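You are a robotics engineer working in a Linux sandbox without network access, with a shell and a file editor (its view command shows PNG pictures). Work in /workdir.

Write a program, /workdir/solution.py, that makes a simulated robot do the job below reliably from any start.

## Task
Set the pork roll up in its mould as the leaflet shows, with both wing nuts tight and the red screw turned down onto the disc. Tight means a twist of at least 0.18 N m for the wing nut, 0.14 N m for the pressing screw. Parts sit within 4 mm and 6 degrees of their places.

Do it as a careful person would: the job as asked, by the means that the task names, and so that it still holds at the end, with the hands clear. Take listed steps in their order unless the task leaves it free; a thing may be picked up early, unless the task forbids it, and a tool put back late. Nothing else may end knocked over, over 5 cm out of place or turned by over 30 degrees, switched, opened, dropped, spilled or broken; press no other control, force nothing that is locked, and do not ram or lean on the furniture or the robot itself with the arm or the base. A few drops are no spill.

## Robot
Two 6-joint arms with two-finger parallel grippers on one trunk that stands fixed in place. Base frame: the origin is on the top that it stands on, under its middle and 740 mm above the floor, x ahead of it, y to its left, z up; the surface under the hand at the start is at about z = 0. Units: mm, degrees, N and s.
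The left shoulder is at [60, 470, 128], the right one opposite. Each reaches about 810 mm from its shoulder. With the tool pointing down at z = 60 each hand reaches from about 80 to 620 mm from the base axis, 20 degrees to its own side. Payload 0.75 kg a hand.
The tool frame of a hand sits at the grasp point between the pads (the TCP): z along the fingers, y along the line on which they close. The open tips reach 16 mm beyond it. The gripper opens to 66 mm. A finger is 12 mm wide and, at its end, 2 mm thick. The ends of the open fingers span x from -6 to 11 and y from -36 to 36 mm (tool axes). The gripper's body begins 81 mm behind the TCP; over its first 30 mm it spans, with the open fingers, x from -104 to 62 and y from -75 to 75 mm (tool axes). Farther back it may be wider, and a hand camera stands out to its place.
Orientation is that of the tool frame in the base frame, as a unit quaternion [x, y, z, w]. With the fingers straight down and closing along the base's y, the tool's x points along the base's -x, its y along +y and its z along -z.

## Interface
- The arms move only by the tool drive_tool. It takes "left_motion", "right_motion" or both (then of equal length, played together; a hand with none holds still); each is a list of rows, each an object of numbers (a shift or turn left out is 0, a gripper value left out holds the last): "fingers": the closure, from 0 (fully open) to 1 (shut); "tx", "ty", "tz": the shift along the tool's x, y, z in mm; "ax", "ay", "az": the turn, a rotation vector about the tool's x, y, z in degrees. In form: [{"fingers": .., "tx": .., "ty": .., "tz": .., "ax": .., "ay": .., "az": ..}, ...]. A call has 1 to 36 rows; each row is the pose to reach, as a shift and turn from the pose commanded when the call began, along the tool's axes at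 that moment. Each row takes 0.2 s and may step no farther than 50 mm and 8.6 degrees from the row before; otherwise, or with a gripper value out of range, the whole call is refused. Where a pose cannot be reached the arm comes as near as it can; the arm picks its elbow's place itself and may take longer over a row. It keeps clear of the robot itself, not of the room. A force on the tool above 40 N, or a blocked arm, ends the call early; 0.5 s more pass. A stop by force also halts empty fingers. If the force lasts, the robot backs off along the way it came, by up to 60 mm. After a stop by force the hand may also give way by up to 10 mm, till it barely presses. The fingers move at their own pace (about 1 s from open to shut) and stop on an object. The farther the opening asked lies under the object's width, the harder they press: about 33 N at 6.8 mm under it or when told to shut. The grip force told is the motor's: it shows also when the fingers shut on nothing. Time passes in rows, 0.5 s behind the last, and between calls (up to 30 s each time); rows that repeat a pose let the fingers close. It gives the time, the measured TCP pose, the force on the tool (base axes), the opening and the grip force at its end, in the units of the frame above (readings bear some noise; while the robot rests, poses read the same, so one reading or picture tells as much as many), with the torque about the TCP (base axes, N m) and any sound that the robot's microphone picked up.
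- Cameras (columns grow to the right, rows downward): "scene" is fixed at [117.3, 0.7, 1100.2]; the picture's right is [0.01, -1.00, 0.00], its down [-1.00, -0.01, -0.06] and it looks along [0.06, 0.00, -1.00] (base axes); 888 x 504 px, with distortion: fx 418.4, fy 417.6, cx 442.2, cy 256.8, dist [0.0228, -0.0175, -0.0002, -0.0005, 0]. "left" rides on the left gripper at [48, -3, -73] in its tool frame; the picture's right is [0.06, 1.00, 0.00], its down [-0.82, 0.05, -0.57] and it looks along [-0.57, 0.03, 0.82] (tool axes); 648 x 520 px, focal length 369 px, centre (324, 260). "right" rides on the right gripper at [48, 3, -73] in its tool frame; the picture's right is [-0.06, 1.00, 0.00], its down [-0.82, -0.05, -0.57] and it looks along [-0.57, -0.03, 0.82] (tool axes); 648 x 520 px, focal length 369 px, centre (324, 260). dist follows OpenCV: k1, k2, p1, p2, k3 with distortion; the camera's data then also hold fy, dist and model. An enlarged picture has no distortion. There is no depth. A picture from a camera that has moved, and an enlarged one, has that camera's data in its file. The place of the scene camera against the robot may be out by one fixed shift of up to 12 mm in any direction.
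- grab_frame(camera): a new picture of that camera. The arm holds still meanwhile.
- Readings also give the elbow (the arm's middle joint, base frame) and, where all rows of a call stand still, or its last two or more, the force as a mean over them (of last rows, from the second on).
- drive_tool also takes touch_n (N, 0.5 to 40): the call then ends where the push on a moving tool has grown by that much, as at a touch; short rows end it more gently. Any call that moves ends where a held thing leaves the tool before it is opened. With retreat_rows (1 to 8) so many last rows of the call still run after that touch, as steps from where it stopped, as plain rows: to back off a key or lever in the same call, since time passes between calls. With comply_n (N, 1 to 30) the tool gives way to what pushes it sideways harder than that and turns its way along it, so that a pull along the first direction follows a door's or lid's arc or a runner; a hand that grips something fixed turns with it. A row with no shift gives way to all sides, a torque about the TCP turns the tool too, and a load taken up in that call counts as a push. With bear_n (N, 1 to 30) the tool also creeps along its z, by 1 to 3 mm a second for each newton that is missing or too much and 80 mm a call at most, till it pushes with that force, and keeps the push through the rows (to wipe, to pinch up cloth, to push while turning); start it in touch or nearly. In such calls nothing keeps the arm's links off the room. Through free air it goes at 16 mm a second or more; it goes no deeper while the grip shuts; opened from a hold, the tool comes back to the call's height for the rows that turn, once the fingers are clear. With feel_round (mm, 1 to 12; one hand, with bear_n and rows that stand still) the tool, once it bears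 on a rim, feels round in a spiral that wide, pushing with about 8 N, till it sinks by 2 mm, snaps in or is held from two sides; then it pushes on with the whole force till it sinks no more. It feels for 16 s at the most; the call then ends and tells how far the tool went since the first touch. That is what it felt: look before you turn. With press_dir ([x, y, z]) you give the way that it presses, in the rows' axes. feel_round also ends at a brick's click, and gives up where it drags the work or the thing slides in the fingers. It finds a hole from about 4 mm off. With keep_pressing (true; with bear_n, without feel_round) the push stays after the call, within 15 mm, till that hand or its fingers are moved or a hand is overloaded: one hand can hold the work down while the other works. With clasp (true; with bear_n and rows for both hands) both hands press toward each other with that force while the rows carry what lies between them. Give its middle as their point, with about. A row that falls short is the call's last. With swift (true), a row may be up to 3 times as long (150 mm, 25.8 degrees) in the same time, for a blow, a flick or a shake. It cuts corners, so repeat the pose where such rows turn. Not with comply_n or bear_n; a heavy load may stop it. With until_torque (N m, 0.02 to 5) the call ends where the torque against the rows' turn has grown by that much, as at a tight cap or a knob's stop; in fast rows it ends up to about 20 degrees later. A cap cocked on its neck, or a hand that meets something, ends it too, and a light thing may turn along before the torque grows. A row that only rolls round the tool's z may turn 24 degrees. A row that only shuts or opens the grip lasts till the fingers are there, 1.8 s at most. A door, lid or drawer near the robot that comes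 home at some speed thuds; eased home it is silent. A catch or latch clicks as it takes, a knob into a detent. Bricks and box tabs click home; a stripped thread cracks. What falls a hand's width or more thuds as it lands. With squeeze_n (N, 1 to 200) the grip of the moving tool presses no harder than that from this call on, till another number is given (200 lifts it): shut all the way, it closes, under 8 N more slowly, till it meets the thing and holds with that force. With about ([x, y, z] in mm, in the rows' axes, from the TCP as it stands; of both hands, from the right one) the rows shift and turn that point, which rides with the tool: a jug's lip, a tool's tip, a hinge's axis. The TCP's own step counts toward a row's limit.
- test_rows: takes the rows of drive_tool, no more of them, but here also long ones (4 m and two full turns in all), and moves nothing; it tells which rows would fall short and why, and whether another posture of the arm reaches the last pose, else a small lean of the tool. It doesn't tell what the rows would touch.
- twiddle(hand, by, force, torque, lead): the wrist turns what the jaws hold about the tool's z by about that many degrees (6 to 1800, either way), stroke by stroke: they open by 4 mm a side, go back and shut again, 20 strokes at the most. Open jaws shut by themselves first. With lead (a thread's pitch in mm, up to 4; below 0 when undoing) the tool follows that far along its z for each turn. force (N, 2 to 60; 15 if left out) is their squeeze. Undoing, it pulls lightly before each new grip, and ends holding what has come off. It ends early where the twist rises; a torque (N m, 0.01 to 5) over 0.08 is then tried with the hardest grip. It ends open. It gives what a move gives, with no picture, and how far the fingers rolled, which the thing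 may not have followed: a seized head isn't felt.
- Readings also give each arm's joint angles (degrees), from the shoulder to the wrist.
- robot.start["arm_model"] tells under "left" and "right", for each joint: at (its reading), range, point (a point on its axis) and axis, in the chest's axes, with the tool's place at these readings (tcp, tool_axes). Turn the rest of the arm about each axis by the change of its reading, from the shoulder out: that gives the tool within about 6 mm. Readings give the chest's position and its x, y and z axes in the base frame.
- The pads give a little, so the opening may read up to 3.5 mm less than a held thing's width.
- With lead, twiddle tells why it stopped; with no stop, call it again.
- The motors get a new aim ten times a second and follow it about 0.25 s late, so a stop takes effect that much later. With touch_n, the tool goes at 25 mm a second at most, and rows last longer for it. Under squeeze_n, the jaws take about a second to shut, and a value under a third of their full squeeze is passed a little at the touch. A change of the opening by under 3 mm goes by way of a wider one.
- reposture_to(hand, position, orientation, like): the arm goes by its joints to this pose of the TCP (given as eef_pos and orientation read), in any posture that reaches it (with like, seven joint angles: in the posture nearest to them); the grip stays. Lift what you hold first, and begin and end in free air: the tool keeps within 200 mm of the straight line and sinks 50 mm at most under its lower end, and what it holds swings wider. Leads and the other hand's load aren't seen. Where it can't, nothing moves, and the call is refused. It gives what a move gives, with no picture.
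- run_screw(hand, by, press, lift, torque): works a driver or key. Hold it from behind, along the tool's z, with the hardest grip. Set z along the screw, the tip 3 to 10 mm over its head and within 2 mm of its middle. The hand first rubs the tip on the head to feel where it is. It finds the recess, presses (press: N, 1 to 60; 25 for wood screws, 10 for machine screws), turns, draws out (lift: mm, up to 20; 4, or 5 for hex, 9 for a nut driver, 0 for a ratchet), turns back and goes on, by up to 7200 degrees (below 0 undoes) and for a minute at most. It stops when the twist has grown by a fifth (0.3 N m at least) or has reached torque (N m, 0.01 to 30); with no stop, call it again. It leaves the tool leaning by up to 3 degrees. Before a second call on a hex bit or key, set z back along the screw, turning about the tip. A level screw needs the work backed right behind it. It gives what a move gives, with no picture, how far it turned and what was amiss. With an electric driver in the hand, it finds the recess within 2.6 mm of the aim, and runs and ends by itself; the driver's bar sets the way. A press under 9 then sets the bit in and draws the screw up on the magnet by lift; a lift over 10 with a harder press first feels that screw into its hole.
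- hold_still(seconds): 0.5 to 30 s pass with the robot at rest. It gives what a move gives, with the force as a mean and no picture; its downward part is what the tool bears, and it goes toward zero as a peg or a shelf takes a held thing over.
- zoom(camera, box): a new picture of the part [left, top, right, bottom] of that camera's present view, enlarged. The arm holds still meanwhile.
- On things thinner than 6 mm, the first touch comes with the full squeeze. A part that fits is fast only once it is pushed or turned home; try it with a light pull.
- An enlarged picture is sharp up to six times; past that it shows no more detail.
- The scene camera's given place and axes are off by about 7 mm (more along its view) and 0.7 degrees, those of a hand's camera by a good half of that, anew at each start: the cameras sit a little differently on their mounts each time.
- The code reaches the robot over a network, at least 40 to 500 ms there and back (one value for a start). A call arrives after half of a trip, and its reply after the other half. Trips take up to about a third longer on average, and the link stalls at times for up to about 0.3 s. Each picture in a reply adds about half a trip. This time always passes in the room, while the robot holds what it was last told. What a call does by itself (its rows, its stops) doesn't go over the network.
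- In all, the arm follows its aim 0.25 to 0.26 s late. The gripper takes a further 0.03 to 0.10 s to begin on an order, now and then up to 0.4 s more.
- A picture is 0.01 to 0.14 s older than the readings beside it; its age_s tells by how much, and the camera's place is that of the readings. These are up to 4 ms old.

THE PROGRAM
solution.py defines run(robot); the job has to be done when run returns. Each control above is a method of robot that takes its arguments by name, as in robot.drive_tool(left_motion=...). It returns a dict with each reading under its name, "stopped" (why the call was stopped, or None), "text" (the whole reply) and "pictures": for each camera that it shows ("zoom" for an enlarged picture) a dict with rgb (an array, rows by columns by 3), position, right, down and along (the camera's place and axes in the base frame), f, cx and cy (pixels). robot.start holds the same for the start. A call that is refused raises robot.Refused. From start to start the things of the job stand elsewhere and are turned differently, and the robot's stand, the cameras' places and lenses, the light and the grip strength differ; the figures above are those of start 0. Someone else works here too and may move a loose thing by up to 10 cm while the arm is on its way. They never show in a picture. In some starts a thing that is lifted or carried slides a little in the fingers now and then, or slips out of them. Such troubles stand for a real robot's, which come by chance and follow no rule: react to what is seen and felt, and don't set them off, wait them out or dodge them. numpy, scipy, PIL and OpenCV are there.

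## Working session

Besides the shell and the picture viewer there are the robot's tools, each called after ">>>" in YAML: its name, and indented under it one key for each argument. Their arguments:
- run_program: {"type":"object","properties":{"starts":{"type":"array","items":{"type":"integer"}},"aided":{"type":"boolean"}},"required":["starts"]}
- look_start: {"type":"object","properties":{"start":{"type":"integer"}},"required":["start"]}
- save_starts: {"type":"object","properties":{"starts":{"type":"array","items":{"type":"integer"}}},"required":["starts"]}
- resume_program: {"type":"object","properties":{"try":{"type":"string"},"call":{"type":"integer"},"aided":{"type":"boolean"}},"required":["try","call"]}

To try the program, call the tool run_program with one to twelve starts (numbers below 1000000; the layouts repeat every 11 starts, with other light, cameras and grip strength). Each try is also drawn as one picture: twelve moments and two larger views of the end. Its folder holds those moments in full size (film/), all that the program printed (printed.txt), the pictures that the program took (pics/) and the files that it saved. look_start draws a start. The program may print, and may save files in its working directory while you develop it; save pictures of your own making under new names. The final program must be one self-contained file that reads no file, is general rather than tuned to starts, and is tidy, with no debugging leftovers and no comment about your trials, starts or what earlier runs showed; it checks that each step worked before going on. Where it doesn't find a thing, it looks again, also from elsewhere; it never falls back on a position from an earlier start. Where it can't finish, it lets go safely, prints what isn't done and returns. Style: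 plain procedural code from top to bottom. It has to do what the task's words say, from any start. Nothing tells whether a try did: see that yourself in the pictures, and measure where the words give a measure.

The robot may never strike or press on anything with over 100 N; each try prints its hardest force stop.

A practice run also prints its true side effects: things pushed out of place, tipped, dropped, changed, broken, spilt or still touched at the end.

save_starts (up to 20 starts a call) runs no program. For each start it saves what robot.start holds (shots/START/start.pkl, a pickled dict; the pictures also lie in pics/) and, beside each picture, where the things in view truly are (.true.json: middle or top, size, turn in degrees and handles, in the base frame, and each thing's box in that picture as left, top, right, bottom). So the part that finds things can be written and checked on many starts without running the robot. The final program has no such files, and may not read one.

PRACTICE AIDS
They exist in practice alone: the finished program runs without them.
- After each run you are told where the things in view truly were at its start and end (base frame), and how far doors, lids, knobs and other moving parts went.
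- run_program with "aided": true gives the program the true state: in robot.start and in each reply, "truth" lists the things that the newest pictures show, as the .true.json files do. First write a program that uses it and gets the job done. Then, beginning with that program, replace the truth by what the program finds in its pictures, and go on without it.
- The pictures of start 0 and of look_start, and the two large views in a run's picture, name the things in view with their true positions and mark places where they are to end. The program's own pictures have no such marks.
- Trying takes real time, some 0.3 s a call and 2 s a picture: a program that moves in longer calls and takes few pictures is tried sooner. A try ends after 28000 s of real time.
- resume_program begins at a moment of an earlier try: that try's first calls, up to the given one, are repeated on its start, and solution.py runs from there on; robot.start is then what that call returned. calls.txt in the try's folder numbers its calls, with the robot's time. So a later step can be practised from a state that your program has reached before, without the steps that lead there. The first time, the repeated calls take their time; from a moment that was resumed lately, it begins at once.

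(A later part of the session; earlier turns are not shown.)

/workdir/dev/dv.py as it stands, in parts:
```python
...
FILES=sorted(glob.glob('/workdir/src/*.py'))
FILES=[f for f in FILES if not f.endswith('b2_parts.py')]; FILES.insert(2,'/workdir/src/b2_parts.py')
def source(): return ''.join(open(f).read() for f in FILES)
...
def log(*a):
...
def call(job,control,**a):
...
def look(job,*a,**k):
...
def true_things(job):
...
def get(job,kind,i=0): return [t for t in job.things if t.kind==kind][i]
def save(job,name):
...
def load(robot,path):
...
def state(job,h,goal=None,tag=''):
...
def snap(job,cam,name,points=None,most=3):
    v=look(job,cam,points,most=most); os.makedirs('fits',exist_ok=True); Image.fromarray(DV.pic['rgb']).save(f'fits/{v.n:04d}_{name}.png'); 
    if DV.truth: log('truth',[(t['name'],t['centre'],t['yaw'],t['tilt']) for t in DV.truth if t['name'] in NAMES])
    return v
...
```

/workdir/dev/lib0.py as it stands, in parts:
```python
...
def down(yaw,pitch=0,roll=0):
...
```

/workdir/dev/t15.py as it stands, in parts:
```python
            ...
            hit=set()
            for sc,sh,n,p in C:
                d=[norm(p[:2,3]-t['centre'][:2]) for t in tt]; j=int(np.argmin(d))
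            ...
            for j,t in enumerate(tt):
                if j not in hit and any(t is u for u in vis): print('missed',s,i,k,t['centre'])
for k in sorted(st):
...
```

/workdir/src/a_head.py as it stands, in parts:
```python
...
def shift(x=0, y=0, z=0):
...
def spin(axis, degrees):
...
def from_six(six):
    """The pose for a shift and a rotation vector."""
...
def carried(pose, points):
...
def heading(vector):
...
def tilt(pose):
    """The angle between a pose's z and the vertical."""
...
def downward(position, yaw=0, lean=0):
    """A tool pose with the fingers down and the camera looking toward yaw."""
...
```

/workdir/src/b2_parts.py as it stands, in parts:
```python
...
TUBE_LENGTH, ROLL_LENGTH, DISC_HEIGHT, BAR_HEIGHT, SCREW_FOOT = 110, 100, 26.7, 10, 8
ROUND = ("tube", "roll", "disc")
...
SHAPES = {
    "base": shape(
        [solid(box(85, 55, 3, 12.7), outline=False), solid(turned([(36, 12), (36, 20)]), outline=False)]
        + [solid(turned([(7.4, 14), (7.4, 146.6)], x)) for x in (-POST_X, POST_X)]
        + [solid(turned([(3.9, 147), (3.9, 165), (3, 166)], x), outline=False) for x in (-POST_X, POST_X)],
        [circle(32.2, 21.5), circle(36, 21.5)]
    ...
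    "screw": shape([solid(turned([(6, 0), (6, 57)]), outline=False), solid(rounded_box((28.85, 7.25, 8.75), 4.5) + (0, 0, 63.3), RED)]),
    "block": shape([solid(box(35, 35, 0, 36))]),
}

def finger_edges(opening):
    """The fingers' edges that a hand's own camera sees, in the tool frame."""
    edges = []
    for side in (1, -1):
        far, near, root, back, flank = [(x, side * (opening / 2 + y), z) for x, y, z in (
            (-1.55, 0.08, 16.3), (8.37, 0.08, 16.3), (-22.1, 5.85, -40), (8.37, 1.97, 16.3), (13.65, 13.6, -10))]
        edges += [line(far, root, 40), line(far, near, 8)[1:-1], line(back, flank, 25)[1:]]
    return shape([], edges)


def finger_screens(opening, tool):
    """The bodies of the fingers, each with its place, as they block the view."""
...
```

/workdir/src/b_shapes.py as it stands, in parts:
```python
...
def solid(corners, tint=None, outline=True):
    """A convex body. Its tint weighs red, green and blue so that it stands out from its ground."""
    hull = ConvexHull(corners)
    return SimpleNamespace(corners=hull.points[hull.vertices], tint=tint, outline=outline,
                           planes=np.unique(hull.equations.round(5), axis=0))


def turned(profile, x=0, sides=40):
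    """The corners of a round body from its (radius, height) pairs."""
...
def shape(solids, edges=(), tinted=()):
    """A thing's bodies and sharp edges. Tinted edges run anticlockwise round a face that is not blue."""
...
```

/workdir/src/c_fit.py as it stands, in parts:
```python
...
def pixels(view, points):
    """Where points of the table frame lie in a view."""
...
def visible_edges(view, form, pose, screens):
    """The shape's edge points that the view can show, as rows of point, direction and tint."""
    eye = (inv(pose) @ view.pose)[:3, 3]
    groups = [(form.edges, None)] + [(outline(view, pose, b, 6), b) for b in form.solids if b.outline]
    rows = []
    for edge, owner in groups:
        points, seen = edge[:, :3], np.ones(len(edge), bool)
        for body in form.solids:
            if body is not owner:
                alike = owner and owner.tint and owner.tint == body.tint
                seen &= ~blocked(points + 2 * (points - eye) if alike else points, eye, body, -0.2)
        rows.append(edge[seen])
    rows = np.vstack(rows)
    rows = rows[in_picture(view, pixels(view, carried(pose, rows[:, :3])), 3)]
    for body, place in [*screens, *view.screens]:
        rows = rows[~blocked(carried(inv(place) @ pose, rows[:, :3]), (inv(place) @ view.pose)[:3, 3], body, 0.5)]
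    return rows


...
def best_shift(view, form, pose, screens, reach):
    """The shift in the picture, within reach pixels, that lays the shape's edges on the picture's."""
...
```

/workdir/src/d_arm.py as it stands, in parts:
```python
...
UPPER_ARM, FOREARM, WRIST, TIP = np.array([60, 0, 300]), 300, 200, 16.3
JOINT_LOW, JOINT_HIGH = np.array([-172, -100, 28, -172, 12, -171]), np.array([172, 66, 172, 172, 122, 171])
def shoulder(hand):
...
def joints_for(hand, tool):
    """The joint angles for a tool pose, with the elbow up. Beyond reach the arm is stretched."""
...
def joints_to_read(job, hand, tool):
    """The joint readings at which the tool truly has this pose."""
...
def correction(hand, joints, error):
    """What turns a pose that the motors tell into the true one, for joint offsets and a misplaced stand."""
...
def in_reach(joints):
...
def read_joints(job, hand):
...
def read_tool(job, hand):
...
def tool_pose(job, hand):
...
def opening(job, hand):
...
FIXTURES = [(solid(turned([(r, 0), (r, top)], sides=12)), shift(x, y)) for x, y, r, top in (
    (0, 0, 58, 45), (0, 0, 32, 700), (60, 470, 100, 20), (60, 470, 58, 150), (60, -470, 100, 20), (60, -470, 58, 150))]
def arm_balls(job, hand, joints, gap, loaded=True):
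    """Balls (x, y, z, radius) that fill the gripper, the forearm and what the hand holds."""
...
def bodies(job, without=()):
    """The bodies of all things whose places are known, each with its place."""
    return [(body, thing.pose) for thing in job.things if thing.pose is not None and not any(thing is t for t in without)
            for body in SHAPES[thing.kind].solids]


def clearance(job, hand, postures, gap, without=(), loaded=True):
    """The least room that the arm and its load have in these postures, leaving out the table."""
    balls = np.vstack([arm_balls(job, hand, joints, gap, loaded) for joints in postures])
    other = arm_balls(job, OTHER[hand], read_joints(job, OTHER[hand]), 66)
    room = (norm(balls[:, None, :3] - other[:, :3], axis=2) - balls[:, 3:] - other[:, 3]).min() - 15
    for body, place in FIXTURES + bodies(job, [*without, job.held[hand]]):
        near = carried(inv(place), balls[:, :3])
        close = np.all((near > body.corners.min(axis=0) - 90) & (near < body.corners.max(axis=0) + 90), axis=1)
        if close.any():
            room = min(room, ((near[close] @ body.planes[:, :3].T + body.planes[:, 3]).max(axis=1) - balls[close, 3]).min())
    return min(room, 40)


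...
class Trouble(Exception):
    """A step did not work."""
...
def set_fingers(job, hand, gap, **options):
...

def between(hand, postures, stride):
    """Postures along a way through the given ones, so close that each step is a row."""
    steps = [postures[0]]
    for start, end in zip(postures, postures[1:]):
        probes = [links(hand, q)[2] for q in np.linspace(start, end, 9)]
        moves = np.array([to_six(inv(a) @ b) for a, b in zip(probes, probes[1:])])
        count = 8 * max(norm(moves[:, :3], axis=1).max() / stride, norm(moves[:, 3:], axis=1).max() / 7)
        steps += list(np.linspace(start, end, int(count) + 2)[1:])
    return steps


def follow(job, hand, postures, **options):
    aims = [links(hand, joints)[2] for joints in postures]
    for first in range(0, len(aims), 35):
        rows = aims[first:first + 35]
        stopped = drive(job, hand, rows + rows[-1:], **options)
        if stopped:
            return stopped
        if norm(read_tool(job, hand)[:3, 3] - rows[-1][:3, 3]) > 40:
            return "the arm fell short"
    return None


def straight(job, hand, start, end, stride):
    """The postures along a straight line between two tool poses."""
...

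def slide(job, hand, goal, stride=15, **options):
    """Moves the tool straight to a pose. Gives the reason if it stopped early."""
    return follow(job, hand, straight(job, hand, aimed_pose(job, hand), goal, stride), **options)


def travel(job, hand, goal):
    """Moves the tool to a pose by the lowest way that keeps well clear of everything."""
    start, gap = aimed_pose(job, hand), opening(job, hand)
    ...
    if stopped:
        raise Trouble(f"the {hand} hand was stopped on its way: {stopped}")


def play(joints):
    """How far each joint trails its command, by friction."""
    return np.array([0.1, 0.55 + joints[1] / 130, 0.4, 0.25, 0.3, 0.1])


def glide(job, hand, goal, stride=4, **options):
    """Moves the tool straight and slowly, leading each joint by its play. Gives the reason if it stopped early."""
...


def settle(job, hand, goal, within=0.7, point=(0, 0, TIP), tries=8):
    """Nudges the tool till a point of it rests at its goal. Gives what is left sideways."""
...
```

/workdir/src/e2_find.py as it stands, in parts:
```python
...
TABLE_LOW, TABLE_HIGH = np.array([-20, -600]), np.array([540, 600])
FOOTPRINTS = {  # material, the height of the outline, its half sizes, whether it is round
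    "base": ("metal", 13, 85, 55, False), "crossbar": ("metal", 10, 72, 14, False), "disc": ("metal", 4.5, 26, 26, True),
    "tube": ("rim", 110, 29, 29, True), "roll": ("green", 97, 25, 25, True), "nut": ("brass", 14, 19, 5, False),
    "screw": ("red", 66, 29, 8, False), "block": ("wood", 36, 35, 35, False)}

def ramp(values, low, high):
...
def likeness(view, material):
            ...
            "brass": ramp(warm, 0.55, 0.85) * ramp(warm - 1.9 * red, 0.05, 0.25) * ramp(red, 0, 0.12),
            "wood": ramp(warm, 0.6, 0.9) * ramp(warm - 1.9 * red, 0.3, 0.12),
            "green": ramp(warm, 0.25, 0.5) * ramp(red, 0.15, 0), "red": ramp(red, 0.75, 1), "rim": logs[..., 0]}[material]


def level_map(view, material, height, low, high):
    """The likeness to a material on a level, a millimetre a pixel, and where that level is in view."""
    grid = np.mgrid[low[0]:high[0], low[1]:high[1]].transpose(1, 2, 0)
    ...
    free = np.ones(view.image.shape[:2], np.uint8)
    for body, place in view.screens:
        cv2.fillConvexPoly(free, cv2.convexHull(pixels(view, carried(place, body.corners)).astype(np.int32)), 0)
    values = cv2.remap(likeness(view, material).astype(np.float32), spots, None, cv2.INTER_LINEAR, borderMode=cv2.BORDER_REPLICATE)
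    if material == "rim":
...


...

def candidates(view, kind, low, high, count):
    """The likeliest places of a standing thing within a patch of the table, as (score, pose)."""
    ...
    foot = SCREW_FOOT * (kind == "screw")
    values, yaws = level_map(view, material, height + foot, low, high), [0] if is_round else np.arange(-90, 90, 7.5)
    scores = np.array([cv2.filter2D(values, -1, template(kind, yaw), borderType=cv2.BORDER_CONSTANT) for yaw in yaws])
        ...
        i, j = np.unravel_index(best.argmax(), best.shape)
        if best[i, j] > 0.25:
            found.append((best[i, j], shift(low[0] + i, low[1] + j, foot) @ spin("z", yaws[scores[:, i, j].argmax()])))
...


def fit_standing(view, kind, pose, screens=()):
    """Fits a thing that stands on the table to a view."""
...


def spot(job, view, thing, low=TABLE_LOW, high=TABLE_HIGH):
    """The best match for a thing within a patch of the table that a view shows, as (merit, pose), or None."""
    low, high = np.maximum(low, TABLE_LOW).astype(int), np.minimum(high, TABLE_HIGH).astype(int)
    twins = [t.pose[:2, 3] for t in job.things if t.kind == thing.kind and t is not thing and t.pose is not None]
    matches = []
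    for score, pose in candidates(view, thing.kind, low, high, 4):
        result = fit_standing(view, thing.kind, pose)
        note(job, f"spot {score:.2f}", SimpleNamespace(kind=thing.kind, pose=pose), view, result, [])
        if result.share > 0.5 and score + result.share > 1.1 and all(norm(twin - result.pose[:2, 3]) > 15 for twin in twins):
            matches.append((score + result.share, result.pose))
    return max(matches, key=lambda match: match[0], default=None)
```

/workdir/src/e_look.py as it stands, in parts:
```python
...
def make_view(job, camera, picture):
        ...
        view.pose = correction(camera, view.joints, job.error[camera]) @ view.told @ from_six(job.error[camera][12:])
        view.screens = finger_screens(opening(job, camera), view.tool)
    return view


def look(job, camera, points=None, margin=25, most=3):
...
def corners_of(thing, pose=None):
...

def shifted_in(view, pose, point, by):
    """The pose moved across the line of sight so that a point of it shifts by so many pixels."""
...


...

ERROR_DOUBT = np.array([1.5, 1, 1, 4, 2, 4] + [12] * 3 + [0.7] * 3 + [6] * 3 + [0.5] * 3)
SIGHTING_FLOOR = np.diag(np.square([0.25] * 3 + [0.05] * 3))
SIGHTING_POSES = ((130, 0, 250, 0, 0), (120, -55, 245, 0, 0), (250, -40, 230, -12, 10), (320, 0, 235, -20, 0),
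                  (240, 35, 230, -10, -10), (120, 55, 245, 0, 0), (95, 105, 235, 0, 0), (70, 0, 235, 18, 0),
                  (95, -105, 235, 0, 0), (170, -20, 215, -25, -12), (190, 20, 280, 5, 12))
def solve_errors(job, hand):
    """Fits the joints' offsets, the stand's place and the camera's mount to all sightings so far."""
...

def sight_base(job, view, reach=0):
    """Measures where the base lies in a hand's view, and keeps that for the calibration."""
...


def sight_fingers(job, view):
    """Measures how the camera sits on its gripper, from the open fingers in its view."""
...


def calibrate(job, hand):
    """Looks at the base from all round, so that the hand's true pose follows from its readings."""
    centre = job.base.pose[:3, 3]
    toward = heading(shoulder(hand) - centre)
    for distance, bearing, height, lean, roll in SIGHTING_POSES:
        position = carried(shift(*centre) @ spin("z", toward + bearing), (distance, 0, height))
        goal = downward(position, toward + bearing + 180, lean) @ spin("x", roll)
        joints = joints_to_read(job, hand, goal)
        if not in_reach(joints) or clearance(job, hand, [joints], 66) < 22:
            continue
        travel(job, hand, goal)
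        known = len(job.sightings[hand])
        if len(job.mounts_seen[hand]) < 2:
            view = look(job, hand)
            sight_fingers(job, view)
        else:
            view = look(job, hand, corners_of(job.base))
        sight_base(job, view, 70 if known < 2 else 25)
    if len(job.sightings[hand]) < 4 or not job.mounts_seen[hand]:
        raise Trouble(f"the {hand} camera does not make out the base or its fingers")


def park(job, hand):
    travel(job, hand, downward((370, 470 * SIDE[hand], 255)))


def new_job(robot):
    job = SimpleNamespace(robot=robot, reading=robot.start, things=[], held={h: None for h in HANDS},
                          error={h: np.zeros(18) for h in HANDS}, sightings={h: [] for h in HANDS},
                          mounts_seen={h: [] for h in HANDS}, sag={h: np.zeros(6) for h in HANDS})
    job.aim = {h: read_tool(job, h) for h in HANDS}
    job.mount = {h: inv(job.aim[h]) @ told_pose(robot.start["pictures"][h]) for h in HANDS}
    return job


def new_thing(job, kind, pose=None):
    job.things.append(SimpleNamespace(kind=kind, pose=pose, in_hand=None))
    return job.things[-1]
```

```bash
cd /workdir/dev; python3 - <<'E'
s=open('t15.py').read()
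s=s.replace("for sc,sh,n,p in C:","for sc,sh,n,p in sorted(C,key=lambda c:-c[0]-c[1])[:1]:").replace("if j not in hit and any","if not hit and any")
open('t15.py','w').write(s)
E
export OMP_NUM_THREADS=1; python3 t15.py scene 1 3 4 7 8 > /tmp/a 2>&1 & python3 t15.py scene 0 2 5 9 10 > /tmp/b 2>&1; wait; cat /tmp/a /tmp/b | tr -s ' '
```

```text
('base', 'false') 5 [ 0.37 0.28 0.65 226.29 -186.03 4. 0. ] [ 0.29 0.24 0.53 394.82 569.71 7. 2. ] 
('base', 'true') 5 [0.93 0.75 1.68 8.64 0.02 7. 1. ] [ 0.93 0.84 1.77 21.67 0.2 3. 1. ] max err [21.67 0.68]
('block', 'false') 1 [ 0.29 0.19 0.48 388.47 596.64 4. 2. ] 
('block', 'true') 5 [ 0.87 0.52 1.39 16.12 0.31 8. 0. ] [ 0.77 0.65 1.42 24.01 1.95 3. 0. ] max err [24.01 1.95]
('crossbar', 'false') 7 [ 0.74 0.26 1. 218.14 125.24 3. 2. ] [ 0.53 0.38 0.91 240.5 113.7 7. 2. ] 
('crossbar', 'true') 5 [0.83 1. 1.83 4.9 0.58 1. 1. ] [ 0.85 1. 1.85 21.06 0.45 3. 1. ] max err [21.06 0.58]
('disc', 'false') 10 [ 0.58 0.21 0.79 196.93 -137.39 4. 0. ] [ 0.51 0.27 0.78 112.47 -203.58 1. 1. ] 
('disc', 'true') 5 [ 0.99 0.88 1.87 11.03 0. 7. 2. ] [ 0.97 0.96 1.93 13.88 0. 1. 2. ] max err [22.06 0. ]
('nut', 'true') 7 [ 0.84 0.95 1.79 15.02 1.23 8. 0. ] [0.82 1. 1.82 4.42 0.36 1. 0. ] max err [23.21 1.44]
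('roll', 'true') 5 [ 0.78 0.81 1.59 11.74 0. 1. 2. ] [ 0.84 0.89 1.73 20.95 0. 3. 2. ] max err [20.95 0. ]
('screw', 'true') 5 [0.89 0.78 1.67 8.22 1.18 7. 0. ] [ 0.89 0.81 1.7 24.43 1.75 3. 0. ] max err [24.43 1.78]
('tube', 'true') 5 [ 0.97 0.7 1.67 13.73 0. 8. 2. ] [0.87 0.81 1.68 8.72 0. 7. 2. ] max err [20.58 0. ]
('base', 'false') 3 [ 0.28 0.23 0.51 153.9 -198.7 2. 0. ] [ 0.29 0.21 0.5 136.95 -168.62 5. 0. ] 
('base', 'true') 5 [ 0.97 0.85 1.82 22.08 0.56 0. 1. ] [ 0.97 0.88 1.85 10.8 0.03 9. 1. ] max err [22.08 0.75]
('block', 'true') 5 [0.72 0.58 1.3 7.08 2.42 5. 0. ] [ 0.8 0.66 1.46 10.91 0.16 9. 0. ] max err [25.82 2.42]
('crossbar', 'false') 6 [ 0.56 0.3 0.86 252.69 130.48 10. 2. ] [ 0.44 0.36 0.8 255.91 109.78 2. 2. ] 
('crossbar', 'true') 5 [ 0.84 1. 1.84 23.53 0.84 0. 1. ] [0.85 1. 1.85 9.63 0.05 9. 1. ] max err [23.53 0.84]
('disc', 'false') 10 [ 0.62 0.24 0.86 312.77 -130.44 0. 0. ] [ 0.53 0.27 0.8 128.67 -93.63 10. 1. ] 
('disc', 'true') 5 [ 0.97 0.99 1.96 11.1 0. 5. 2. ] [ 0.97 0.99 1.96 20.26 0. 10. 2. ] max err [20.26 0. ]
('nut', 'true') 6 [ 0.81 0.95 1.76 11.36 0.28 9. 0. ] [ 0.8 0.97 1.77 16.79 0.19 2. 1. ] max err [23.82 1.44]
('roll', 'true') 5 [ 0.79 0.83 1.62 15.19 0. 2. 2. ] [ 0.76 0.86 1.62 21.71 0. 10. 2. ] max err [21.71 0. ]
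('screw', 'true') 5 [0.93 0.8 1.73 6.57 1.68 5. 0. ] [ 0.89 0.9 1.79 21.24 0.31 10. 0. ] max err [25.62 1.88]
('tube', 'true') 6 [0.93 0.75 1.68 8.2 0. 5. 2. ] [ 0.97 0.72 1.69 21.33 0. 0. 1. ] max err [21.33 0. ]
```

```bash
cd /workdir; python3 - <<'E'
s=open('src/e2_find.py').read()
s=s.replace('''    "screw": ("red", 66, 29, 8, False), "block": ("wood", 36, 35, 35, False)}''','''    "screw": ("red", 66, 29, 8, False)}''')
s=s.replace('''            "wood": ramp(warm, 0.6, 0.9) * ramp(warm - 1.9 * red, 0.3, 0.12),\n''','')
s=s.replace("best[i, j] > 0.25","best[i, j] > 0.4").replace("result.share > 0.5 and score + result.share > 1.1","result.share > 0.45 and score + result.share > 1.15")
s+='''def set_place(job, thing, pose):
    """Notes where a thing stands. The screw stands in its block."""
    thing.pose = pose
    if thing.kind == "screw":
        job.block.pose = shift(*pose[:2, 3])


def survey(job, things):
    """Looks for the things from the scene camera. Gives those that it does not show."""
    patches = [(np.array([TABLE_LOW[0], y - 250]), np.array([TABLE_HIGH[0], y + 250])) for y in (-350, 0, 350)]
    views = [look(job, "scene", np.array(box(230, 200, 0, 60)) + (250, (low[1] + high[1]) / 2, 0), 5, 6) for low, high in patches]
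    missing = []
    for thing in things:
        matches = [match for view, patch in zip(views, patches) if (match := spot(job, view, thing, *patch))]
        if matches:
            set_place(job, thing, max(matches, key=lambda match: match[0])[1])
        else:
            missing.append(thing)
    return missing


def search(job, thing):
    """Looks for a thing all over the table, from the scene camera and then from the hands."""
    for hand in HANDS:
        park(job, hand)
    if not survey(job, [thing]):
        return
    for hand in HANDS:
        for x, y, yaw in ((250, 300, -45), (300, 150, -60), (330, 400, 0), (200, 200, -110), (300, 470, 60), (300, 300, -150)):
            goal = downward((x, y * SIDE[hand], 270), yaw * SIDE[hand], 12)
            if in_reach(joints_to_read(job, hand, goal)):
                travel(job, hand, goal)
                match = spot(job, look(job, hand), thing)
                if match:
                    return set_place(job, thing, match[1])
        park(job, hand)
    raise Trouble(f"the {thing.kind} is nowhere to be seen standing on the table")


'''
open('src/e2_find.py','w').write(s)

s=open('src/b2_parts.py').read()
s=s.replace('"block": shape([solid(box(35, 35, 0, 36))]),','"block": shape([solid(turned([(50, 0), (50, 36)], sides=12))]),')
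s=s.replace('''def finger_edges(''','''TUBE_WALL = [solid(carried(spin("z", angle) @ shift(28.4), box(0.6, 7.7, 0, TUBE_LENGTH))) for angle in range(0, 360, 30)]


def finger_edges(''').replace("}\n\n\nTUBE_WALL","}\nTUBE_WALL")
open('src/b2_parts.py','w').write(s)

s=open('src/e_look.py').read()
s=s.replace('''        view.screens = finger_screens(opening(job, camera), view.tool)
''','''        view.screens = finger_screens(opening(job, camera), view.tool)
    else:
        view.pose = job.scene_error @ view.told
''')
a=s.index('def sight_base('); b=s.index('def sight_fingers(')
s=s[:a]+'''def sight_base(job, view, reach):
    """Measures where the base lies in a hand's view, and keeps that for the calibration."""
    hand, form = view.camera, SHAPES["base"]
    view.pose = correction(hand, view.joints, job.error[hand]) @ view.told @ from_six(job.error[hand][12:])
    view.screens = finger_screens(66, view.pose @ inv(job.mount[hand] @ from_six(job.error[hand][12:])))
    by = best_shift(view, form, job.base.pose, [], reach)
    pose = view.pose @ from_six([0, 0, 0, *np.degrees(by[::-1] * (-1, 1) / view.f), 0]) @ inv(view.pose) @ job.base.pose
    result = fit([view], form, pose, [reach / 2] * 3 + [reach / 8] * 3, screens_of(job, [job.base]) if reach < 10 else [],
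                 [r for r in (14, 10, 8, 6, 4, 3, 2) if r <= reach])
    note(job, "sight", job.base, view, result, [])
    if result.share > 0.6 and result.count > 120:
        weight = np.linalg.cholesky(inv(inv(result.information) + SIGHTING_FLOOR)).T
        job.sightings[hand].append(SimpleNamespace(joints=view.joints, told=view.told, weight=weight, base=inv(view.pose) @ result.pose))


'''+s[b:]
a=s.index('def calibrate('); b=s.index('def park(')
s=s[:a]+'''def calibrate(job, hand):
    """Looks at the base from all round, so that the hand's true pose follows from its readings."""
    centre, views = job.base.pose[:3, 3], []
    toward = heading(shoulder(hand) - centre)
    for distance, bearing, height, lean, roll in SIGHTING_POSES:
        position = carried(shift(*centre) @ spin("z", toward + bearing), (distance, 0, height))
        goal = downward(position, toward + bearing + 180, lean) @ spin("x", roll)
        joints = joints_to_read(job, hand, goal)
        if not in_reach(joints) or clearance(job, hand, [joints], 66) < 22:
            continue
        travel(job, hand, goal)
        known = len(job.sightings[hand])
        views.append(look(job, hand, corners_of(job.base) if known > 1 and job.mounts_seen[hand] else None))
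        if known < 2 or not job.mounts_seen[hand]:
            sight_fingers(job, views[-1])
        sight_base(job, views[-1], (100, 50, 25)[min(known, 2)])
        solve_errors(job, hand)
    for _ in range(2):
        job.sightings[hand] = []
        for view in views:
            sight_base(job, view, 6)
        solve_errors(job, hand)
    if len(job.sightings[hand]) < 4 or not job.mounts_seen[hand]:
        raise Trouble(f"the {hand} camera does not make out the base or its fingers")


def anchor_to_robot(job, hand):
    """Shifts the table's frame, which came from the scene camera, so that a calibrated arm stands at its place in it."""
    back = shift(*-job.error[hand][6:8])
    job.scene_error = back @ job.scene_error
    job.error[hand][6:8] = 0
    for thing in job.things:
        thing.pose = None if thing.pose is None else back @ thing.pose


'''+s[b:]
s=s.replace("[12] * 3 + [0.7] * 3","[15, 15, 8] + [0.7] * 3")
s=s.replace("sag={h: np.zeros(6) for h in HANDS})","sag={h: np.zeros(6) for h in HANDS}, scene_error=np.eye(4))")
s=s.replace('''def park(job, hand):
    travel(job, hand, downward((370, 470 * SIDE[hand], 255)))''','''def park(job, hand):
    goal = downward((370, 470 * SIDE[hand], 255))
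    if norm(tool_pose(job, hand)[:3, 3] - goal[:3, 3]) > 50:
        travel(job, hand, goal)''')
s=s.replace('''def shifted_in(''','''def screens_of(job, without):
    """The bodies, each with its place, that may hide something from a camera."""
    return [(body, thing.pose) for thing in job.things if thing.pose is not None and not any(thing is t for t in without)
            for body in (TUBE_WALL if thing.kind == "tube" else SHAPES[thing.kind].solids)]


def shifted_in(''')
s=s.replace("SimpleNamespace(kind=kind, pose=pose, in_hand=None)","SimpleNamespace(kind=kind, pose=pose, in_hand=None, fitted=False)")
open('src/e_look.py','w').write(s)

s=open('src/d_arm.py').read()
s=s.replace('''        if norm(read_tool(job, hand)[:3, 3] - rows[-1][:3, 3]) > 40:
            return "the arm fell short"
''','''        if norm(read_tool(job, hand)[:3, 3] - rows[-1][:3, 3]) > 45:
            job.aim[hand] = read_tool(job, hand)
            return "the arm fell short"
''')
s=s.replace('''        raise Trouble(f"the {hand} hand was stopped on its way: {stopped}")
''','''        raise Trouble(f"the {hand} hand was stopped on its way: {stopped}")
    sense = np.tanh((best[1][-1] - best[1][max(-3, -len(best[1]))]) / 0.5)
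    job.sag[hand] = joints_for(hand, job.aim[hand]) - joints_for(hand, read_tool(job, hand)) - 0.7 * sense * play(last)
''')
a=s.index('def slide('); b=s.index('def travel(')
s=s[:a]+s[b:]
s=s.replace("return np.array([0.1, 0.55 + joints[1] / 130, 0.4, 0.25, 0.3, 0.1])","return np.array([0.08, 0.5 + joints[1] / 140, 0.33, 0.2, 0.24, 0.08])")
open('src/d_arm.py','w').write(s)
E
git init -q 2>/dev/null; mv src/e2_find.py src/e_mfind.py; ls src
cat > src/f_handle.py <<'E'
# ---------------------------------------------------------------- choosing grips

def grip_of(height, top, width, gap, pad, leans):
    """How a part is gripped: the fingertips' height and its own over its foot, its width between the fingers,
    the opening for coming and going, the place along the tool's x that meets its axis, and the leans allowed."""
    return SimpleNamespace(height=height, top=top, width=width, gap=gap, pad=pad, leans=leans)


LEANS = (0, -8, 8, -15, 15, -22, -30)
GRIPS = {"tube": grip_of(90, 110, 59, 66, 3.4, LEANS), "roll": grip_of(87, 100, 50, 66, 3.4, LEANS),
         "disc": grip_of(11, 27, 18, 42, 3.4, LEANS), "crossbar": grip_of(2, 10, 28, 50, 3.4, LEANS),
         "nut": grip_of(2.5, 24, 18, 48, 2.5, (0,)), "screw": grip_of(58, 72, 14.5, 40, 2.5, (0, -12, -20, -27, -34))}
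THREADED = ("nut", "screw")
ANY_WAY, TWO_WAYS = range(0, 360, 15), (0, 180)


def grip_pose(kind, lean=0):
    """The tool's pose in the frame of a part that it holds."""
    return downward((0, 0, GRIPS[kind].height), 0, lean) @ shift(-GRIPS[kind].pad, 0, -TIP)


def strain(job, hand, thing, poses):
    """How awkward these tool poses are for an arm at work on a thing: near its joints' ends or near other things."""
    postures = np.array([joints_to_read(job, hand, pose) for pose in poses])
    if not in_reach(postures):
        return np.inf
    room = clearance(job, hand, postures, GRIPS[thing.kind].gap, [thing], alone=True)
    near_ends = np.maximum(0, 15 - np.minimum(postures - JOINT_LOW, JOINT_HIGH - postures))[:, :5].max()
    return np.inf if room < 2 else max(0, 15 - room) ** 2 / 10 + near_ends + abs(postures[:, 3:]).max(axis=0) @ (0.05, 0, 0.01)


def sweep(job, hand, pose, grip):
    """How far a hand with this grip can turn a part clockwise from its pose."""
    for angle in range(0, 340, 5):
        if not in_reach(joints_to_read(job, hand, pose @ spin("z", -angle - 8) @ grip)):
            break
    return angle


def best_pick(job, hand, thing, pose, grip):
    """The way round in which a hand best takes a part that stands at a pose, as (cost, pose turned that way)."""
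    over = GRIPS[thing.kind].top - GRIPS[thing.kind].height
    poses = [pose @ spin("z", turn) for turn in (ANY_WAY if thing.kind in ROUND else TWO_WAYS)]
    return min(((strain(job, hand, thing, [shift(z=rise) @ p @ grip for rise in (0, over + 35)]), p) for p in poses), key=cost)


def best_put(job, hand, thing, seat, grip):
    """The way round in which a hand best puts a part on its seat, as (cost, pose turned that way)."""
    options = []
    for turn in TWO_WAYS if thing.kind == "crossbar" else ANY_WAY:
        pose = seat.pose @ spin("z", turn)
        awkward = strain(job, hand, thing, [shift(z=rise) @ pose @ grip for rise in (0, seat.mouth + 14)])
        if thing.kind in THREADED and seat.mouth and awkward < np.inf:
            angle = sweep(job, hand, pose, grip)
            awkward += np.inf if angle < 60 else 5000 / angle
        options.append((awkward, pose))
    return min(options, key=cost)


def cost(option):
    return option[0]


def best_grip(job, thing, pose, seat, hands=HANDS):
    """The hand and grip that best bring a part from a pose to a seat, as (cost, hand, grip, pose turned for it)."""
    best = np.inf, None, None, None
    for hand in hands:
        for lean in GRIPS[thing.kind].leans if seat.mouth else LEANS:
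            grip = grip_pose(thing.kind, lean)
            if abs(lean) / 4 < best[0]:
                taking, turned_pose = best_pick(job, hand, thing, pose, grip)
                if taking < best[0]:
                    best = min(best, (abs(lean) / 4 + taking + best_put(job, hand, thing, seat, grip)[0], hand, grip, turned_pose), key=cost)
    return best


def free_spot(job, thing, seat):
    """A free seat on the table from which one hand can bring a part home once the other has set it there."""
    others = np.vstack([carried(place, body.corners)[:, :2] for body, place in FIXTURES + bodies(job, [thing])])
    places = [np.array([x, y]) for x in range(110, 421, 30) for y in range(-270, 271, 30)]
    places = [p for p in places if norm(others - p, axis=1).min() > FOOTPRINTS[thing.kind][2] + 45
              and (abs(carried(inv(job.base.pose), [*p, 0])[:2]) > (130, 100)).any()]
    options = []
    for place in sorted(places, key=lambda p: sum(norm(p - shoulder(hand)[:2]) ** 4 for hand in HANDS))[:25]:
        stop = SimpleNamespace(pose=shift(*place) @ spin("z", 90), mouth=0)
        onward = best_grip(job, thing, stop.pose, seat)
        if onward[0] < np.inf:
            options.append((onward[0] + best_grip(job, thing, thing.pose, stop, [OTHER[onward[1]]])[0], stop, OTHER[onward[1]]))
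        if sum(option[0] < np.inf for option in options) == 4:
            break
    if not options or min(options, key=cost)[0] == np.inf:
        raise Trouble(f"no hand can bring the {thing.kind} to its place")
    return min(options, key=cost)[1:]


def note(*a):
    pass
E
python3 - <<'E'
s=open('/workdir/src/d_arm.py').read()
s=s.replace("def clearance(job, hand, postures, gap, without=(), loaded=True):\n    \"\"\"The least room that the arm and its load have in these postures, leaving out the table.\"\"\"","def clearance(job, hand, postures, gap, without=(), alone=False):\n    \"\"\"The least room that the arm has in these postures; alone, its load and the other arm are left out.\"\"\"")
s=s.replace("arm_balls(job, hand, joints, gap, loaded) for joints in postures","arm_balls(job, hand, joints, gap, not alone) for joints in postures")
s=s.replace("    room = (norm(balls[:, None, :3]","    room = 40 if alone else (norm(balls[:, None, :3]")
open('/workdir/src/d_arm.py','w').write(s)
E
cat > dev/t16.py <<'E'
from dv import *
SEATS={'tube':(0,15,8),'roll':(0,37,87),'disc':(0,115,10),'crossbar':(0,147,19),'nut':(56,165,1),'screw':(0,155,2)}
for s in map(int,sys.argv[1:]):
    st=pickle.load(open(f'/workdir/shots/{s}/start.pkl','rb')); st['truth']=pickle.load(open(f'/workdir/runs/017_start{s}/truth.pkl','rb'))
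    job=new_job(SimpleNamespace(start=st)); true_things(job); out=[]; t0=time.time()
    nuts=sorted([t for t in job.things if t.kind=='nut'],key=lambda t:t.pose[1,3])
    for th,sx in [(get(job,k),1) for k in('tube','roll','disc','crossbar')]+[(nuts[0],1),(nuts[1],-1),(get(job,'screw'),1)]:
        x,z,m=SEATS[th.kind]; seat=SimpleNamespace(pose=job.base.pose@shift(x*sx,0,z),mouth=m)
        c,h,g,p=best_grip(job,th,th.pose,seat); txt=''
        if c==np.inf:
            try:
                stop,h0=free_spot(job,th,seat); c0,_,g0,_=best_grip(job,th,th.pose,stop,[h0]); th.pose=stop.pose
                txt=f'via {stop.pose[:2,3]} {c0:.0f} lean {180-tilt(g0):.0f} '; c,h,g,p=best_grip(job,th,th.pose,seat)
            except Trouble as e: out.append(f'{th.kind} FAIL'); continue
        q=best_put(job,h,th,seat,g)[1]
        out.append(f'{th.kind[:4]} {txt}{h[0]} {c:.0f} L{np.degrees(np.arcsin(-g[0,2])):.0f}'+(f' sw{sweep(job,h,q,g)}' if th.kind=='screw' else ''))
        th.pose=job.base.pose@shift(x*sx,0,{'roll':15,'nut':157}.get(th.kind,z))
    print(s,' | '.join(out),'%.0fs'%(time.time()-t0))
E
cd dev; python3 t16.py 0 1 2 3 4 5 > /tmp/a 2>&1 & python3 t16.py 6 7 8 9 10 > /tmp/b 2>&1; wait; cat /tmp/a /tmp/b
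```

```text
a_head.py
b2_parts.py
b_shapes.py
c_fit.py
d_arm.py
e_look.py
e_mfind.py
f_handle.py
0 tube l 0 L-0 | roll l 14 L-0 | disc FAIL | cros r 3 L-8 | nut r 19 L-0 | nut via [110.  90.] 2 lean 8 l 18 L-0 | scre r 50 L-20 sw120 60s
1 tube l 0 L-0 | roll l 14 L-0 | disc FAIL | cros r 3 L-8 | nut r 19 L-0 | nut via [110.  90.] 2 lean 0 l 18 L-0 | scre r 49 L-27 sw140 73s
2 tube l 0 L-0 | roll l 14 L-0 | disc FAIL | cros r 3 L-8 | nut r 26 L-0 | nut via [110.  90.] 1 lean 0 l 18 L-0 | scre r 49 L-34 sw140 66s
3 tube l 0 L-0 | roll l 14 L-0 | disc FAIL | cros l 11 L8 | nut r 18 L-0 | nut via [110.  90.] 0 lean 0 l 18 L-0 | scre r 49 L-34 sw140 72s
4 tube l 2 L-8 | roll l 20 L-22 | disc FAIL | cros r 1 L-0 | nut r 19 L-0 | nut r 19 L-0 | scre r 18 L-0 sw325 66s
5 tube l 0 L-0 | roll l 14 L-0 | disc FAIL | cros r 2 L-8 | nut r 19 L-0 | nut via [110.  90.] 0 lean 0 l 18 L-0 | scre r 49 L-34 sw140 75s
6 tube l 0 L-0 | roll l 14 L-0 | disc FAIL | cros r 3 L-8 | nut r 19 L-0 | nut l 25 L-0 | scre r 49 L-34 sw140 62s
7 tube l 0 L-0 | roll l 14 L-0 | disc FAIL | cros l 2 L-8 | nut r 19 L-0 | nut via [110.  90.] 0 lean 0 l 18 L-0 | scre r 49 L-34 sw140 68s
8 tube l 0 L-0 | roll l 14 L-0 | disc FAIL | cros r 3 L-8 | nut r 19 L-0 | nut via [110.  90.] 1 lean 0 l 18 L-0 | scre r 49 L-34 sw140 68s
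9 tube l 0 L-0 | roll l 14 L-0 | disc FAIL | cros r 3 L-8 | nut r 19 L-0 | nut via [110.  90.] 0 lean 0 l 18 L-0 | scre r 49 L-34 sw140 74s
10 tube l 0 L-0 | roll l 14 L-0 | disc FAIL | cros r 3 L-8 | nut r 19 L-0 | nut via [110.  90.] 1 lean 0 l 18 L-0 | scre r 49 L-34 sw140 72s
```

```bash
cd /workdir; python3 - <<'E'
import re
s=open('src/e_look.py').read()
a=s.index('def screens_of('); b=s.index('def shifted_in(')
s=(s[:a]+s[b:]).replace('screens_of(','bodies(')
open('src/e_look.py','w').write(s)
s=open('src/d_arm.py').read()
s=s.replace("            for body in SHAPES[thing.kind].solids]",'''            for body in (TUBE_WALL if thing.kind == "tube" else SHAPES[thing.kind].solids)]''')
a=s.index("        near = carried(inv(place), balls[:, :3])"); b=s.index("    return min(room, 40)")
s=s[:a]+'''        near = (balls[:, :3] - place[:3, 3]) @ place[:3, :3]
        close = np.maximum(body.low - near, near - body.high).max(axis=1) - balls[:, 3] < min(room, 40)
        if close.any():
            room = min(room, ((near[close] @ body.planes[:, :3].T + body.planes[:, 3]).max(axis=1) - balls[close, 3]).min())
'''+s[b:]
s=s.replace('''    other = arm_balls(job, OTHER[hand], read_joints(job, OTHER[hand]), 66)
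    room = 40 if alone else (norm(balls[:, None, :3] - other[:, :3], axis=2) - balls[:, 3:] - other[:, 3]).min() - 15
''','''    room = 40
    if not alone:
        other = arm_balls(job, OTHER[hand], read_joints(job, OTHER[hand]), 66)
        room = min(room, (norm(balls[:, None, :3] - other[:, :3], axis=2) - balls[:, 3:] - other[:, 3]).min() - 15)
''').replace("< min(room, 40)","< room").replace("return min(room, 40)","return room")
open('src/d_arm.py','w').write(s)
s=open('src/b_shapes.py').read()
s=s.replace("tint=tint, outline=outline,\n","tint=tint, outline=outline,\n                           low=hull.min_bound, high=hull.max_bound,")
s=s.replace("high=hull.max_bound,                           planes","high=hull.max_bound, planes")
open('src/b_shapes.py','w').write(s)
s=open('src/f_handle.py').read()
s=s.replace("grip_of(11, 27, 18, 42,","grip_of(13, 27, 18, 32,")
open('src/f_handle.py','w').write(s)
E
cd dev; python3 t16.py 0 1 > /tmp/a 2>&1 & python3 t16.py 4 7 > /tmp/b 2>&1; wait; cat /tmp/a /tmp/b
```

```text
0 tube l 0 L-0 | roll l 13 L-0 | disc l 5 L-0 | cros r 3 L-8 | nut r 19 L-0 | nut via [110.  90.] 2 lean 8 l 18 L-0 | scre r 50 L-20 sw120 9s
1 tube l 0 L-0 | roll l 13 L-0 | disc l 5 L-0 | cros r 3 L-8 | nut r 19 L-0 | nut via [110.  90.] 2 lean 0 l 18 L-0 | scre r 49 L-27 sw140 10s
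4 tube l 2 L-8 | roll l 19 L-22 | disc l 9 L8 | cros r 1 L-0 | nut r 19 L-0 | nut r 19 L-0 | scre r 18 L-0 sw325 8s
7 tube l 0 L-0 | roll l 13 L-0 | disc l 5 L-0 | cros l 2 L-8 | nut r 19 L-0 | nut via [110.  90.] 0 lean 0 l 18 L-0 | scre r 49 L-34 sw140 11s
```

```bash
cd /workdir; python3 - <<'E'
s=open('src/d_arm.py').read()
a=s.index('def glide('); b=s.index('def settle(')
s=s[:a]+'''def lead_along(job, hand, postures, touching=False, **options):
    """Moves through postures, leading each joint by its play. Gives the reason if it stopped early.

    In free air it also learns by how much each joint sags under its command.
    """
    now = joints_for(hand, read_tool(job, hand))
    way = np.array(postures) + now - joints_to_read(job, hand, tool_pose(job, hand))
    lead, width = joints_for(hand, job.aim[hand]) - now, play(now)
    sag = job.sag[hand] if touching else np.clip(job.sag[hand], lead - width, lead + width)
    senses = np.tanh((np.diff([now, *way], axis=0) * len(way) / 0.08) ** 3)
    for row, sense in zip(way, senses):
        lead = (1 - abs(sense)) * np.clip(lead, sag - width, sag + width) + abs(sense) * sag + sense * width
        row += lead
    stopped = follow(job, hand, between(hand, [joints_for(hand, job.aim[hand]), *way], 45, 8.3)[1:], **options)
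    if not (touching or stopped):
        lead = joints_for(hand, job.aim[hand]) - joints_for(hand, read_tool(job, hand))
        job.sag[hand] = np.where(abs(senses[-1]) > 0.9, lead - senses[-1] * width, sag)
    return stopped


def glide(job, hand, goal, stride=4, touching=False):
    """Moves the tool straight and slowly to a pose."""
    stopped = lead_along(job, hand, straight(job, hand, tool_pose(job, hand), goal, stride), touching)
    if stopped:
        raise Trouble(f"the {hand} hand was stopped: {stopped}")


'''+s[b:]
s=s.replace("def between(hand, postures, stride):","def between(hand, postures, stride, turn=7):").replace(".max() / 7)",".max() / turn)")
open('src/d_arm.py','w').write(s)

s=open('src/e_mfind.py').read()
s=s.replace("def level_map(view, material, height, low, high):\n    \"\"\"The likeness to a material on a level, a millimetre a pixel, and where that level is in view.\"\"\"","def level_map(view, material, height, low, high, screens):\n    \"\"\"The likeness to a material on a level, a millimetre a pixel. What is hidden counts as doubtful.\"\"\"")
s=s.replace('''    for body, place in view.screens:
        cv2.fillConvexPoly(free, cv2.convexHull(pixels(view, carried(place, body.corners)).astype(np.int32)), 0)
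''','''    for body, place in [*screens, *view.screens]:
        hull = cv2.convexHull(pixels(view, carried(place, body.corners)).astype(np.int32))
        cv2.polylines(cv2.fillConvexPoly(free, hull, 0), [hull], True, 0, 7)
''')
s=s.replace("def candidates(view, kind, low, high, count):","def candidates(view, kind, low, high, screens, count=3):").replace("height + foot, low, high)","height + foot, low, high, screens)")
s=s.replace('''    matches = []
    for score, pose in candidates(view, thing.kind, low, high, 4):
        result = fit_standing(view, thing.kind, pose)
''','''    matches, screens = [], bodies(job, [t for t in job.things if not t.fitted])
    for score, pose in candidates(view, thing.kind, low, high, screens):
        result = fit_standing(view, thing.kind, pose, screens)
''').replace("def fit_standing(view, kind, pose, screens=()):","def fit_standing(view, kind, pose, screens):")
s=s.replace('''        note(job, f"spot {score:.2f}", SimpleNamespace(kind=thing.kind, pose=pose), view, result, [])
''','')
s=s.replace("matches.append((score + result.share, result.pose))","matches.append((score + result.share, result))").replace("as (merit, pose), or None","as (merit, fit), or None")
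s=s.replace("key=lambda match: match[0])[1])","key=lambda match: match[0])[1].pose)").replace("set_place(job, thing, match[1])","set_place(job, thing, match[1].pose)")
open('src/e_mfind.py','w').write(s)
s=open('src/f_handle.py').read()
s=s[:s.index('def note(')]
open('src/f_handle.py','w').write(s)
E
cat > src/g_take.py <<'E'
# ---------------------------------------------------------------- taking

def turned_like(kind, pose, like):
    """The pose of a symmetric part, turned about its axis to lie as much as it can like another."""
    angle = heading((inv(pose) @ like)[:3, 0])
    return pose @ spin("z", angle if kind in ROUND else 180 * round(angle / 180))


def measure(job, hand, thing):
    """Measures from a hand's camera where a part stands. Gives how far off it was, or None if it is not in view."""
    view, screens, before = look(job, hand), bodies(job, [t for t in job.things if not t.fitted]), thing.pose
    results = [fit_standing(view, thing.kind, before, screens)]
    if results[0].share < 0.85:
        match = spot(job, view, thing, before[:2, 3] - 140, before[:2, 3] + 140)
        results += [match[1]] if match else []
    result = max(results, key=lambda r: r.share)
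    note(job, "measure", thing, view, result, screens)
    if result.share < 0.5:
        return None
    set_place(job, thing, turned_like(thing.kind, result.pose, before))
    return norm(corners_of(thing) - corners_of(thing, before), axis=1).max()


def holds(job, hand, kind):
    return -4.5 < opening(job, hand) - GRIPS[kind].width < 2


def measure_in_hand(job, hand):
    """Measures anew how the held part sits in the fingers."""
    thing = job.held[hand]
    if not holds(job, hand, thing.kind):
        raise Trouble(f"the {thing.kind} is not in the fingers")
    view, form = look(job, hand), SHAPES[thing.kind]
    pose, pivot = view.tool @ thing.in_hand, inv(thing.in_hand) @ shift(3, 0, TIP - 3)
    doubt = [1.5, 1, 1.5, 0.5, 1.5, 0.01 if thing.kind in ROUND else 1]
    kept = fit([view], form, pose, [0.01] * 6, [], (2,))
    result = fit([view], form, pose, doubt, [], (7, 5, 3, 2), pivot)
    note(job, f"in hand (kept {kept.share:.2f})", thing, view, result, [], pose @ pivot, pivot)
    if result.share > max(0.55, kept.share + 0.05):
        thing.in_hand = inv(view.tool) @ result.pose
    return view


def take(job, hand, thing, grip):
    """Grips a part that stands on the table and lifts it. Tells whether it still stood where it was thought to."""
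    how = GRIPS[thing.kind]
    over = how.top - how.height
    set_fingers(job, hand, how.gap)
    travel(job, hand, shift(z=over + 35) @ thing.pose @ grip)
    off = measure(job, hand, thing)
    if off is None:
        search(job, thing)
    if off is None or off > 15:
        return False
    settle(job, hand, shift(z=over + 6) @ thing.pose @ grip, 1.5)
    off = measure(job, hand, thing)
    if off is None or off > 5:
        return False
    settle(job, hand, shift(z=over + 3) @ thing.pose @ grip, 1)
    settle(job, hand, thing.pose @ grip, 1.2, tries=3)
    set_fingers(job, hand, 0)
    state(job, hand, thing.pose @ grip, "shut")
    thing.in_hand, job.held[hand] = inv(tool_pose(job, hand)) @ thing.pose, thing
    measure_in_hand(job, hand)
    glide(job, hand, shift(z=50 if thing.kind == "screw" else 25) @ tool_pose(job, hand), 6)
    measure_in_hand(job, hand)
    return True


# ---------------------------------------------------------------- putting

FEELS = [(0, 0), (0, 0)] + [(r * np.cos(a), r * np.sin(a)) for r in (1.2, 2.2) for a in np.radians([0, 180, 90, 270])]


def held_pose(job, hand):
    return tool_pose(job, hand) @ job.held[hand].in_hand


def release(job, hand, pose):
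    """Lets go of the held part, which comes to rest at a pose, and draws the fingers up clear of it."""
    thing, how = job.held[hand], GRIPS[job.held[hand].kind]
    set_fingers(job, hand, how.gap)
    thing.pose, job.held[hand] = pose, None
    settle(job, hand, shift(z=how.top - how.height + 25) @ tool_pose(job, hand), 10, tries=2)


def lower(job, hand, pose, mouth):
    """Lowers the held part through the mouth above its seat. Tells whether it went in."""
    in_hand = job.held[hand].in_hand
    left = settle(job, hand, shift(z=mouth + 3) @ pose @ inv(in_hand), 0.6, in_hand[:3, 3])
    state(job, hand, shift(z=mouth + 3) @ pose @ inv(in_hand), f"settled {left:.1f}")
    for depth in sorted({max(0, mouth - 8), 0}, reverse=True):
        glide(job, hand, shift(z=depth - 3) @ pose @ inv(in_hand), 2 if depth >= mouth - 8 else 5, touching=True)
        state(job, hand, shift(z=depth) @ pose @ inv(in_hand), "lowered")
        if held_pose(job, hand)[2, 3] > pose[2, 3] + depth + 3.5:
            return False
    return True


def put(job, hand, seat):
    """Brings the held part onto its seat; a threaded one is started on its thread. Gives its pose there."""
    thing = job.held[hand]
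    awkward, pose = best_put(job, hand, thing, seat, inv(thing.in_hand))
    if awkward == np.inf:
        raise Trouble(f"the {hand} hand cannot reach the place of the {thing.kind}")
    travel(job, hand, shift(z=seat.mouth + 14) @ pose @ inv(thing.in_hand))
    for feel in FEELS:
        view = measure_in_hand(job, hand)
        check_base(job, hand, view)
        if lower(job, hand, shift(*feel) @ pose, seat.mouth) and not (seat.mouth and thing.kind in THREADED and not start_thread(job, hand, pose)):
            return held_pose(job, hand)
        glide(job, hand, shift(z=seat.mouth + 8) @ pose @ inv(thing.in_hand), touching=True)
    raise Trouble(f"the {thing.kind} does not go into its place")


def turn_held(job, hand, pose, angle, press, step=8, **options):
    """Turns the held part clockwise about the axis of a pose, pressing it down. Gives the reason if it stopped early."""
    thing = job.held[hand]
    way = [joints_to_read(job, hand, shift(z=-press - PITCH[thing.kind] * a / 360) @ pose @ spin("z", -a) @ inv(thing.in_hand))
           for a in np.linspace(0, angle, int(abs(angle) / step) + 2)[1:]]
    return lead_along(job, hand, way, True, **options)


PITCH = {"nut": 1.25, "screw": 2}


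def start_thread(job, hand, pose):
    """Turns the held part onto its thread and tries it with a light pull. Tells whether it is fast."""
    thing = job.held[hand]
    angle = sweep(job, hand, pose, inv(thing.in_hand))
    stopped = turn_held(job, hand, pose, angle, 4)
    state(job, hand, None, f"turned {angle} {held_pose(job, hand)[:3, 3]}")
    if stopped:
        raise Trouble(f"the {hand} hand was stopped: {stopped}")
    rest = tool_pose(job, hand)
    glide(job, hand, shift(z=9) @ rest, touching=True)
    risen = tool_pose(job, hand)[2, 3] - rest[2, 3]
    state(job, hand, rest, "pulled")
    if risen < 3:
        glide(job, hand, rest, touching=True)
    return risen < 3


def bring(job, thing, seat):
    """Takes a part from the table to a seat, by way of a free spot if no one hand reaches both. Gives the hand that holds it there."""
    for _ in range(6):
        awkward, hand, grip, pose = best_grip(job, thing, thing.pose, seat)
        stop = None
        if awkward == np.inf:
            stop, hand = free_spot(job, thing, seat)
            awkward, hand, grip, pose = best_grip(job, thing, thing.pose, stop, [hand])
        log("plan", thing.kind, hand, round(awkward), "lean", round(180 - tilt(grip)), stop and stop.pose[:2, 3])
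        thing.pose = pose
        park(job, OTHER[hand])
        if take(job, hand, thing, grip):
            pose = put(job, hand, stop or seat)
            if not stop:
                return hand
            release(job, hand, turned_like(thing.kind, stop.pose, pose))
    raise Trouble(f"the {thing.kind} could not be picked up")


E
cat >> dev/dv.py <<'E'
def check_base(job,hand,v):
    th=job.held[hand]; scr=bodies(job,[job.base,th])+[(b,v.tool@th.in_hand) for b in SHAPES[th.kind].solids]
    r=fit([v],SHAPES['base'],job.base.pose,[1.5,1.5,1,.2,.2,.3],scr,(5,3,2)); c=(v.tool@th.in_hand)[:3,3]
    log('base check %.2f'%r.share,r.count,carried(r.pose@inv(job.base.pose),c)-c)
def seat_at(job,x,z,m): return SimpleNamespace(pose=job.base.pose@shift(x,0,z),mouth=m)
E
cat > solution.py <<'E'
import sys; sys.path.insert(0,'/workdir/dev')
from dv import *
def run(robot):
    job=new_job(robot)
    job.base,job.block=new_thing(job,'base'),new_thing(job,'block')
    parts=[new_thing(job,k) for k in ('tube','roll','disc','crossbar','nut','nut','screw')]
    for h in HANDS: park(job,h)
    log('missing',survey(job,[job.base]+parts)); job.base.fitted=True
    job.base.pose=shift(*job.base.pose[:2,3])@spin('z',heading(job.base.pose[:,0]))
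    for h in HANDS[::-1]:
        park(job,OTHER[h]); calibrate(job,h)
        if h=='right': anchor_to_robot(job,h)
        log(h,len(job.sightings[h]),job.error[h],job.base.pose[:3,3])
    save(job,'cal')
    for th,(z,m,zz) in zip(parts,((15,7,15),(38,87,15),(115,10,115),(147,19,147))):
        h=bring(job,th,seat_at(job,0,z,m)); release(job,h,turned_like(th.kind,job.base.pose@shift(z=zz),held_pose(job,h))); th.fitted=True
        snap(job,h,'after'); save(job,th.kind)
    th=min(parts[4:6],key=lambda t:t.pose[1,3]); x=56 if job.base.pose[1,0]<0 else -56
    h=bring(job,th,seat_at(job,x,165,1)); save(job,'nut')
    try: call(job,'drive_tool',**{h+'_motion':[{'az':-20,'tx':.8,'tz':.2},{}]}); log('roll with shift ok')
    except robot.Refused as e: log(e)
    save(job,'nut')
E
sed -i "s/log('truth',\[(t\['name'\],t\['centre'\],t\['yaw'\],t\['tilt'\]) for t in DV.truth if t\['name'\] in NAMES\])/log('truth',[(NAMES[t['name']],t['centre'],t['yaw'],t['tilt']) for t in DV.truth if t['name'] in NAMES and abs(t['centre'][0]-240)<10 and abs(t['centre'][1])<100 and 'base' not in t['name']])/" dev/dv.py
```

```text
(no output)
```

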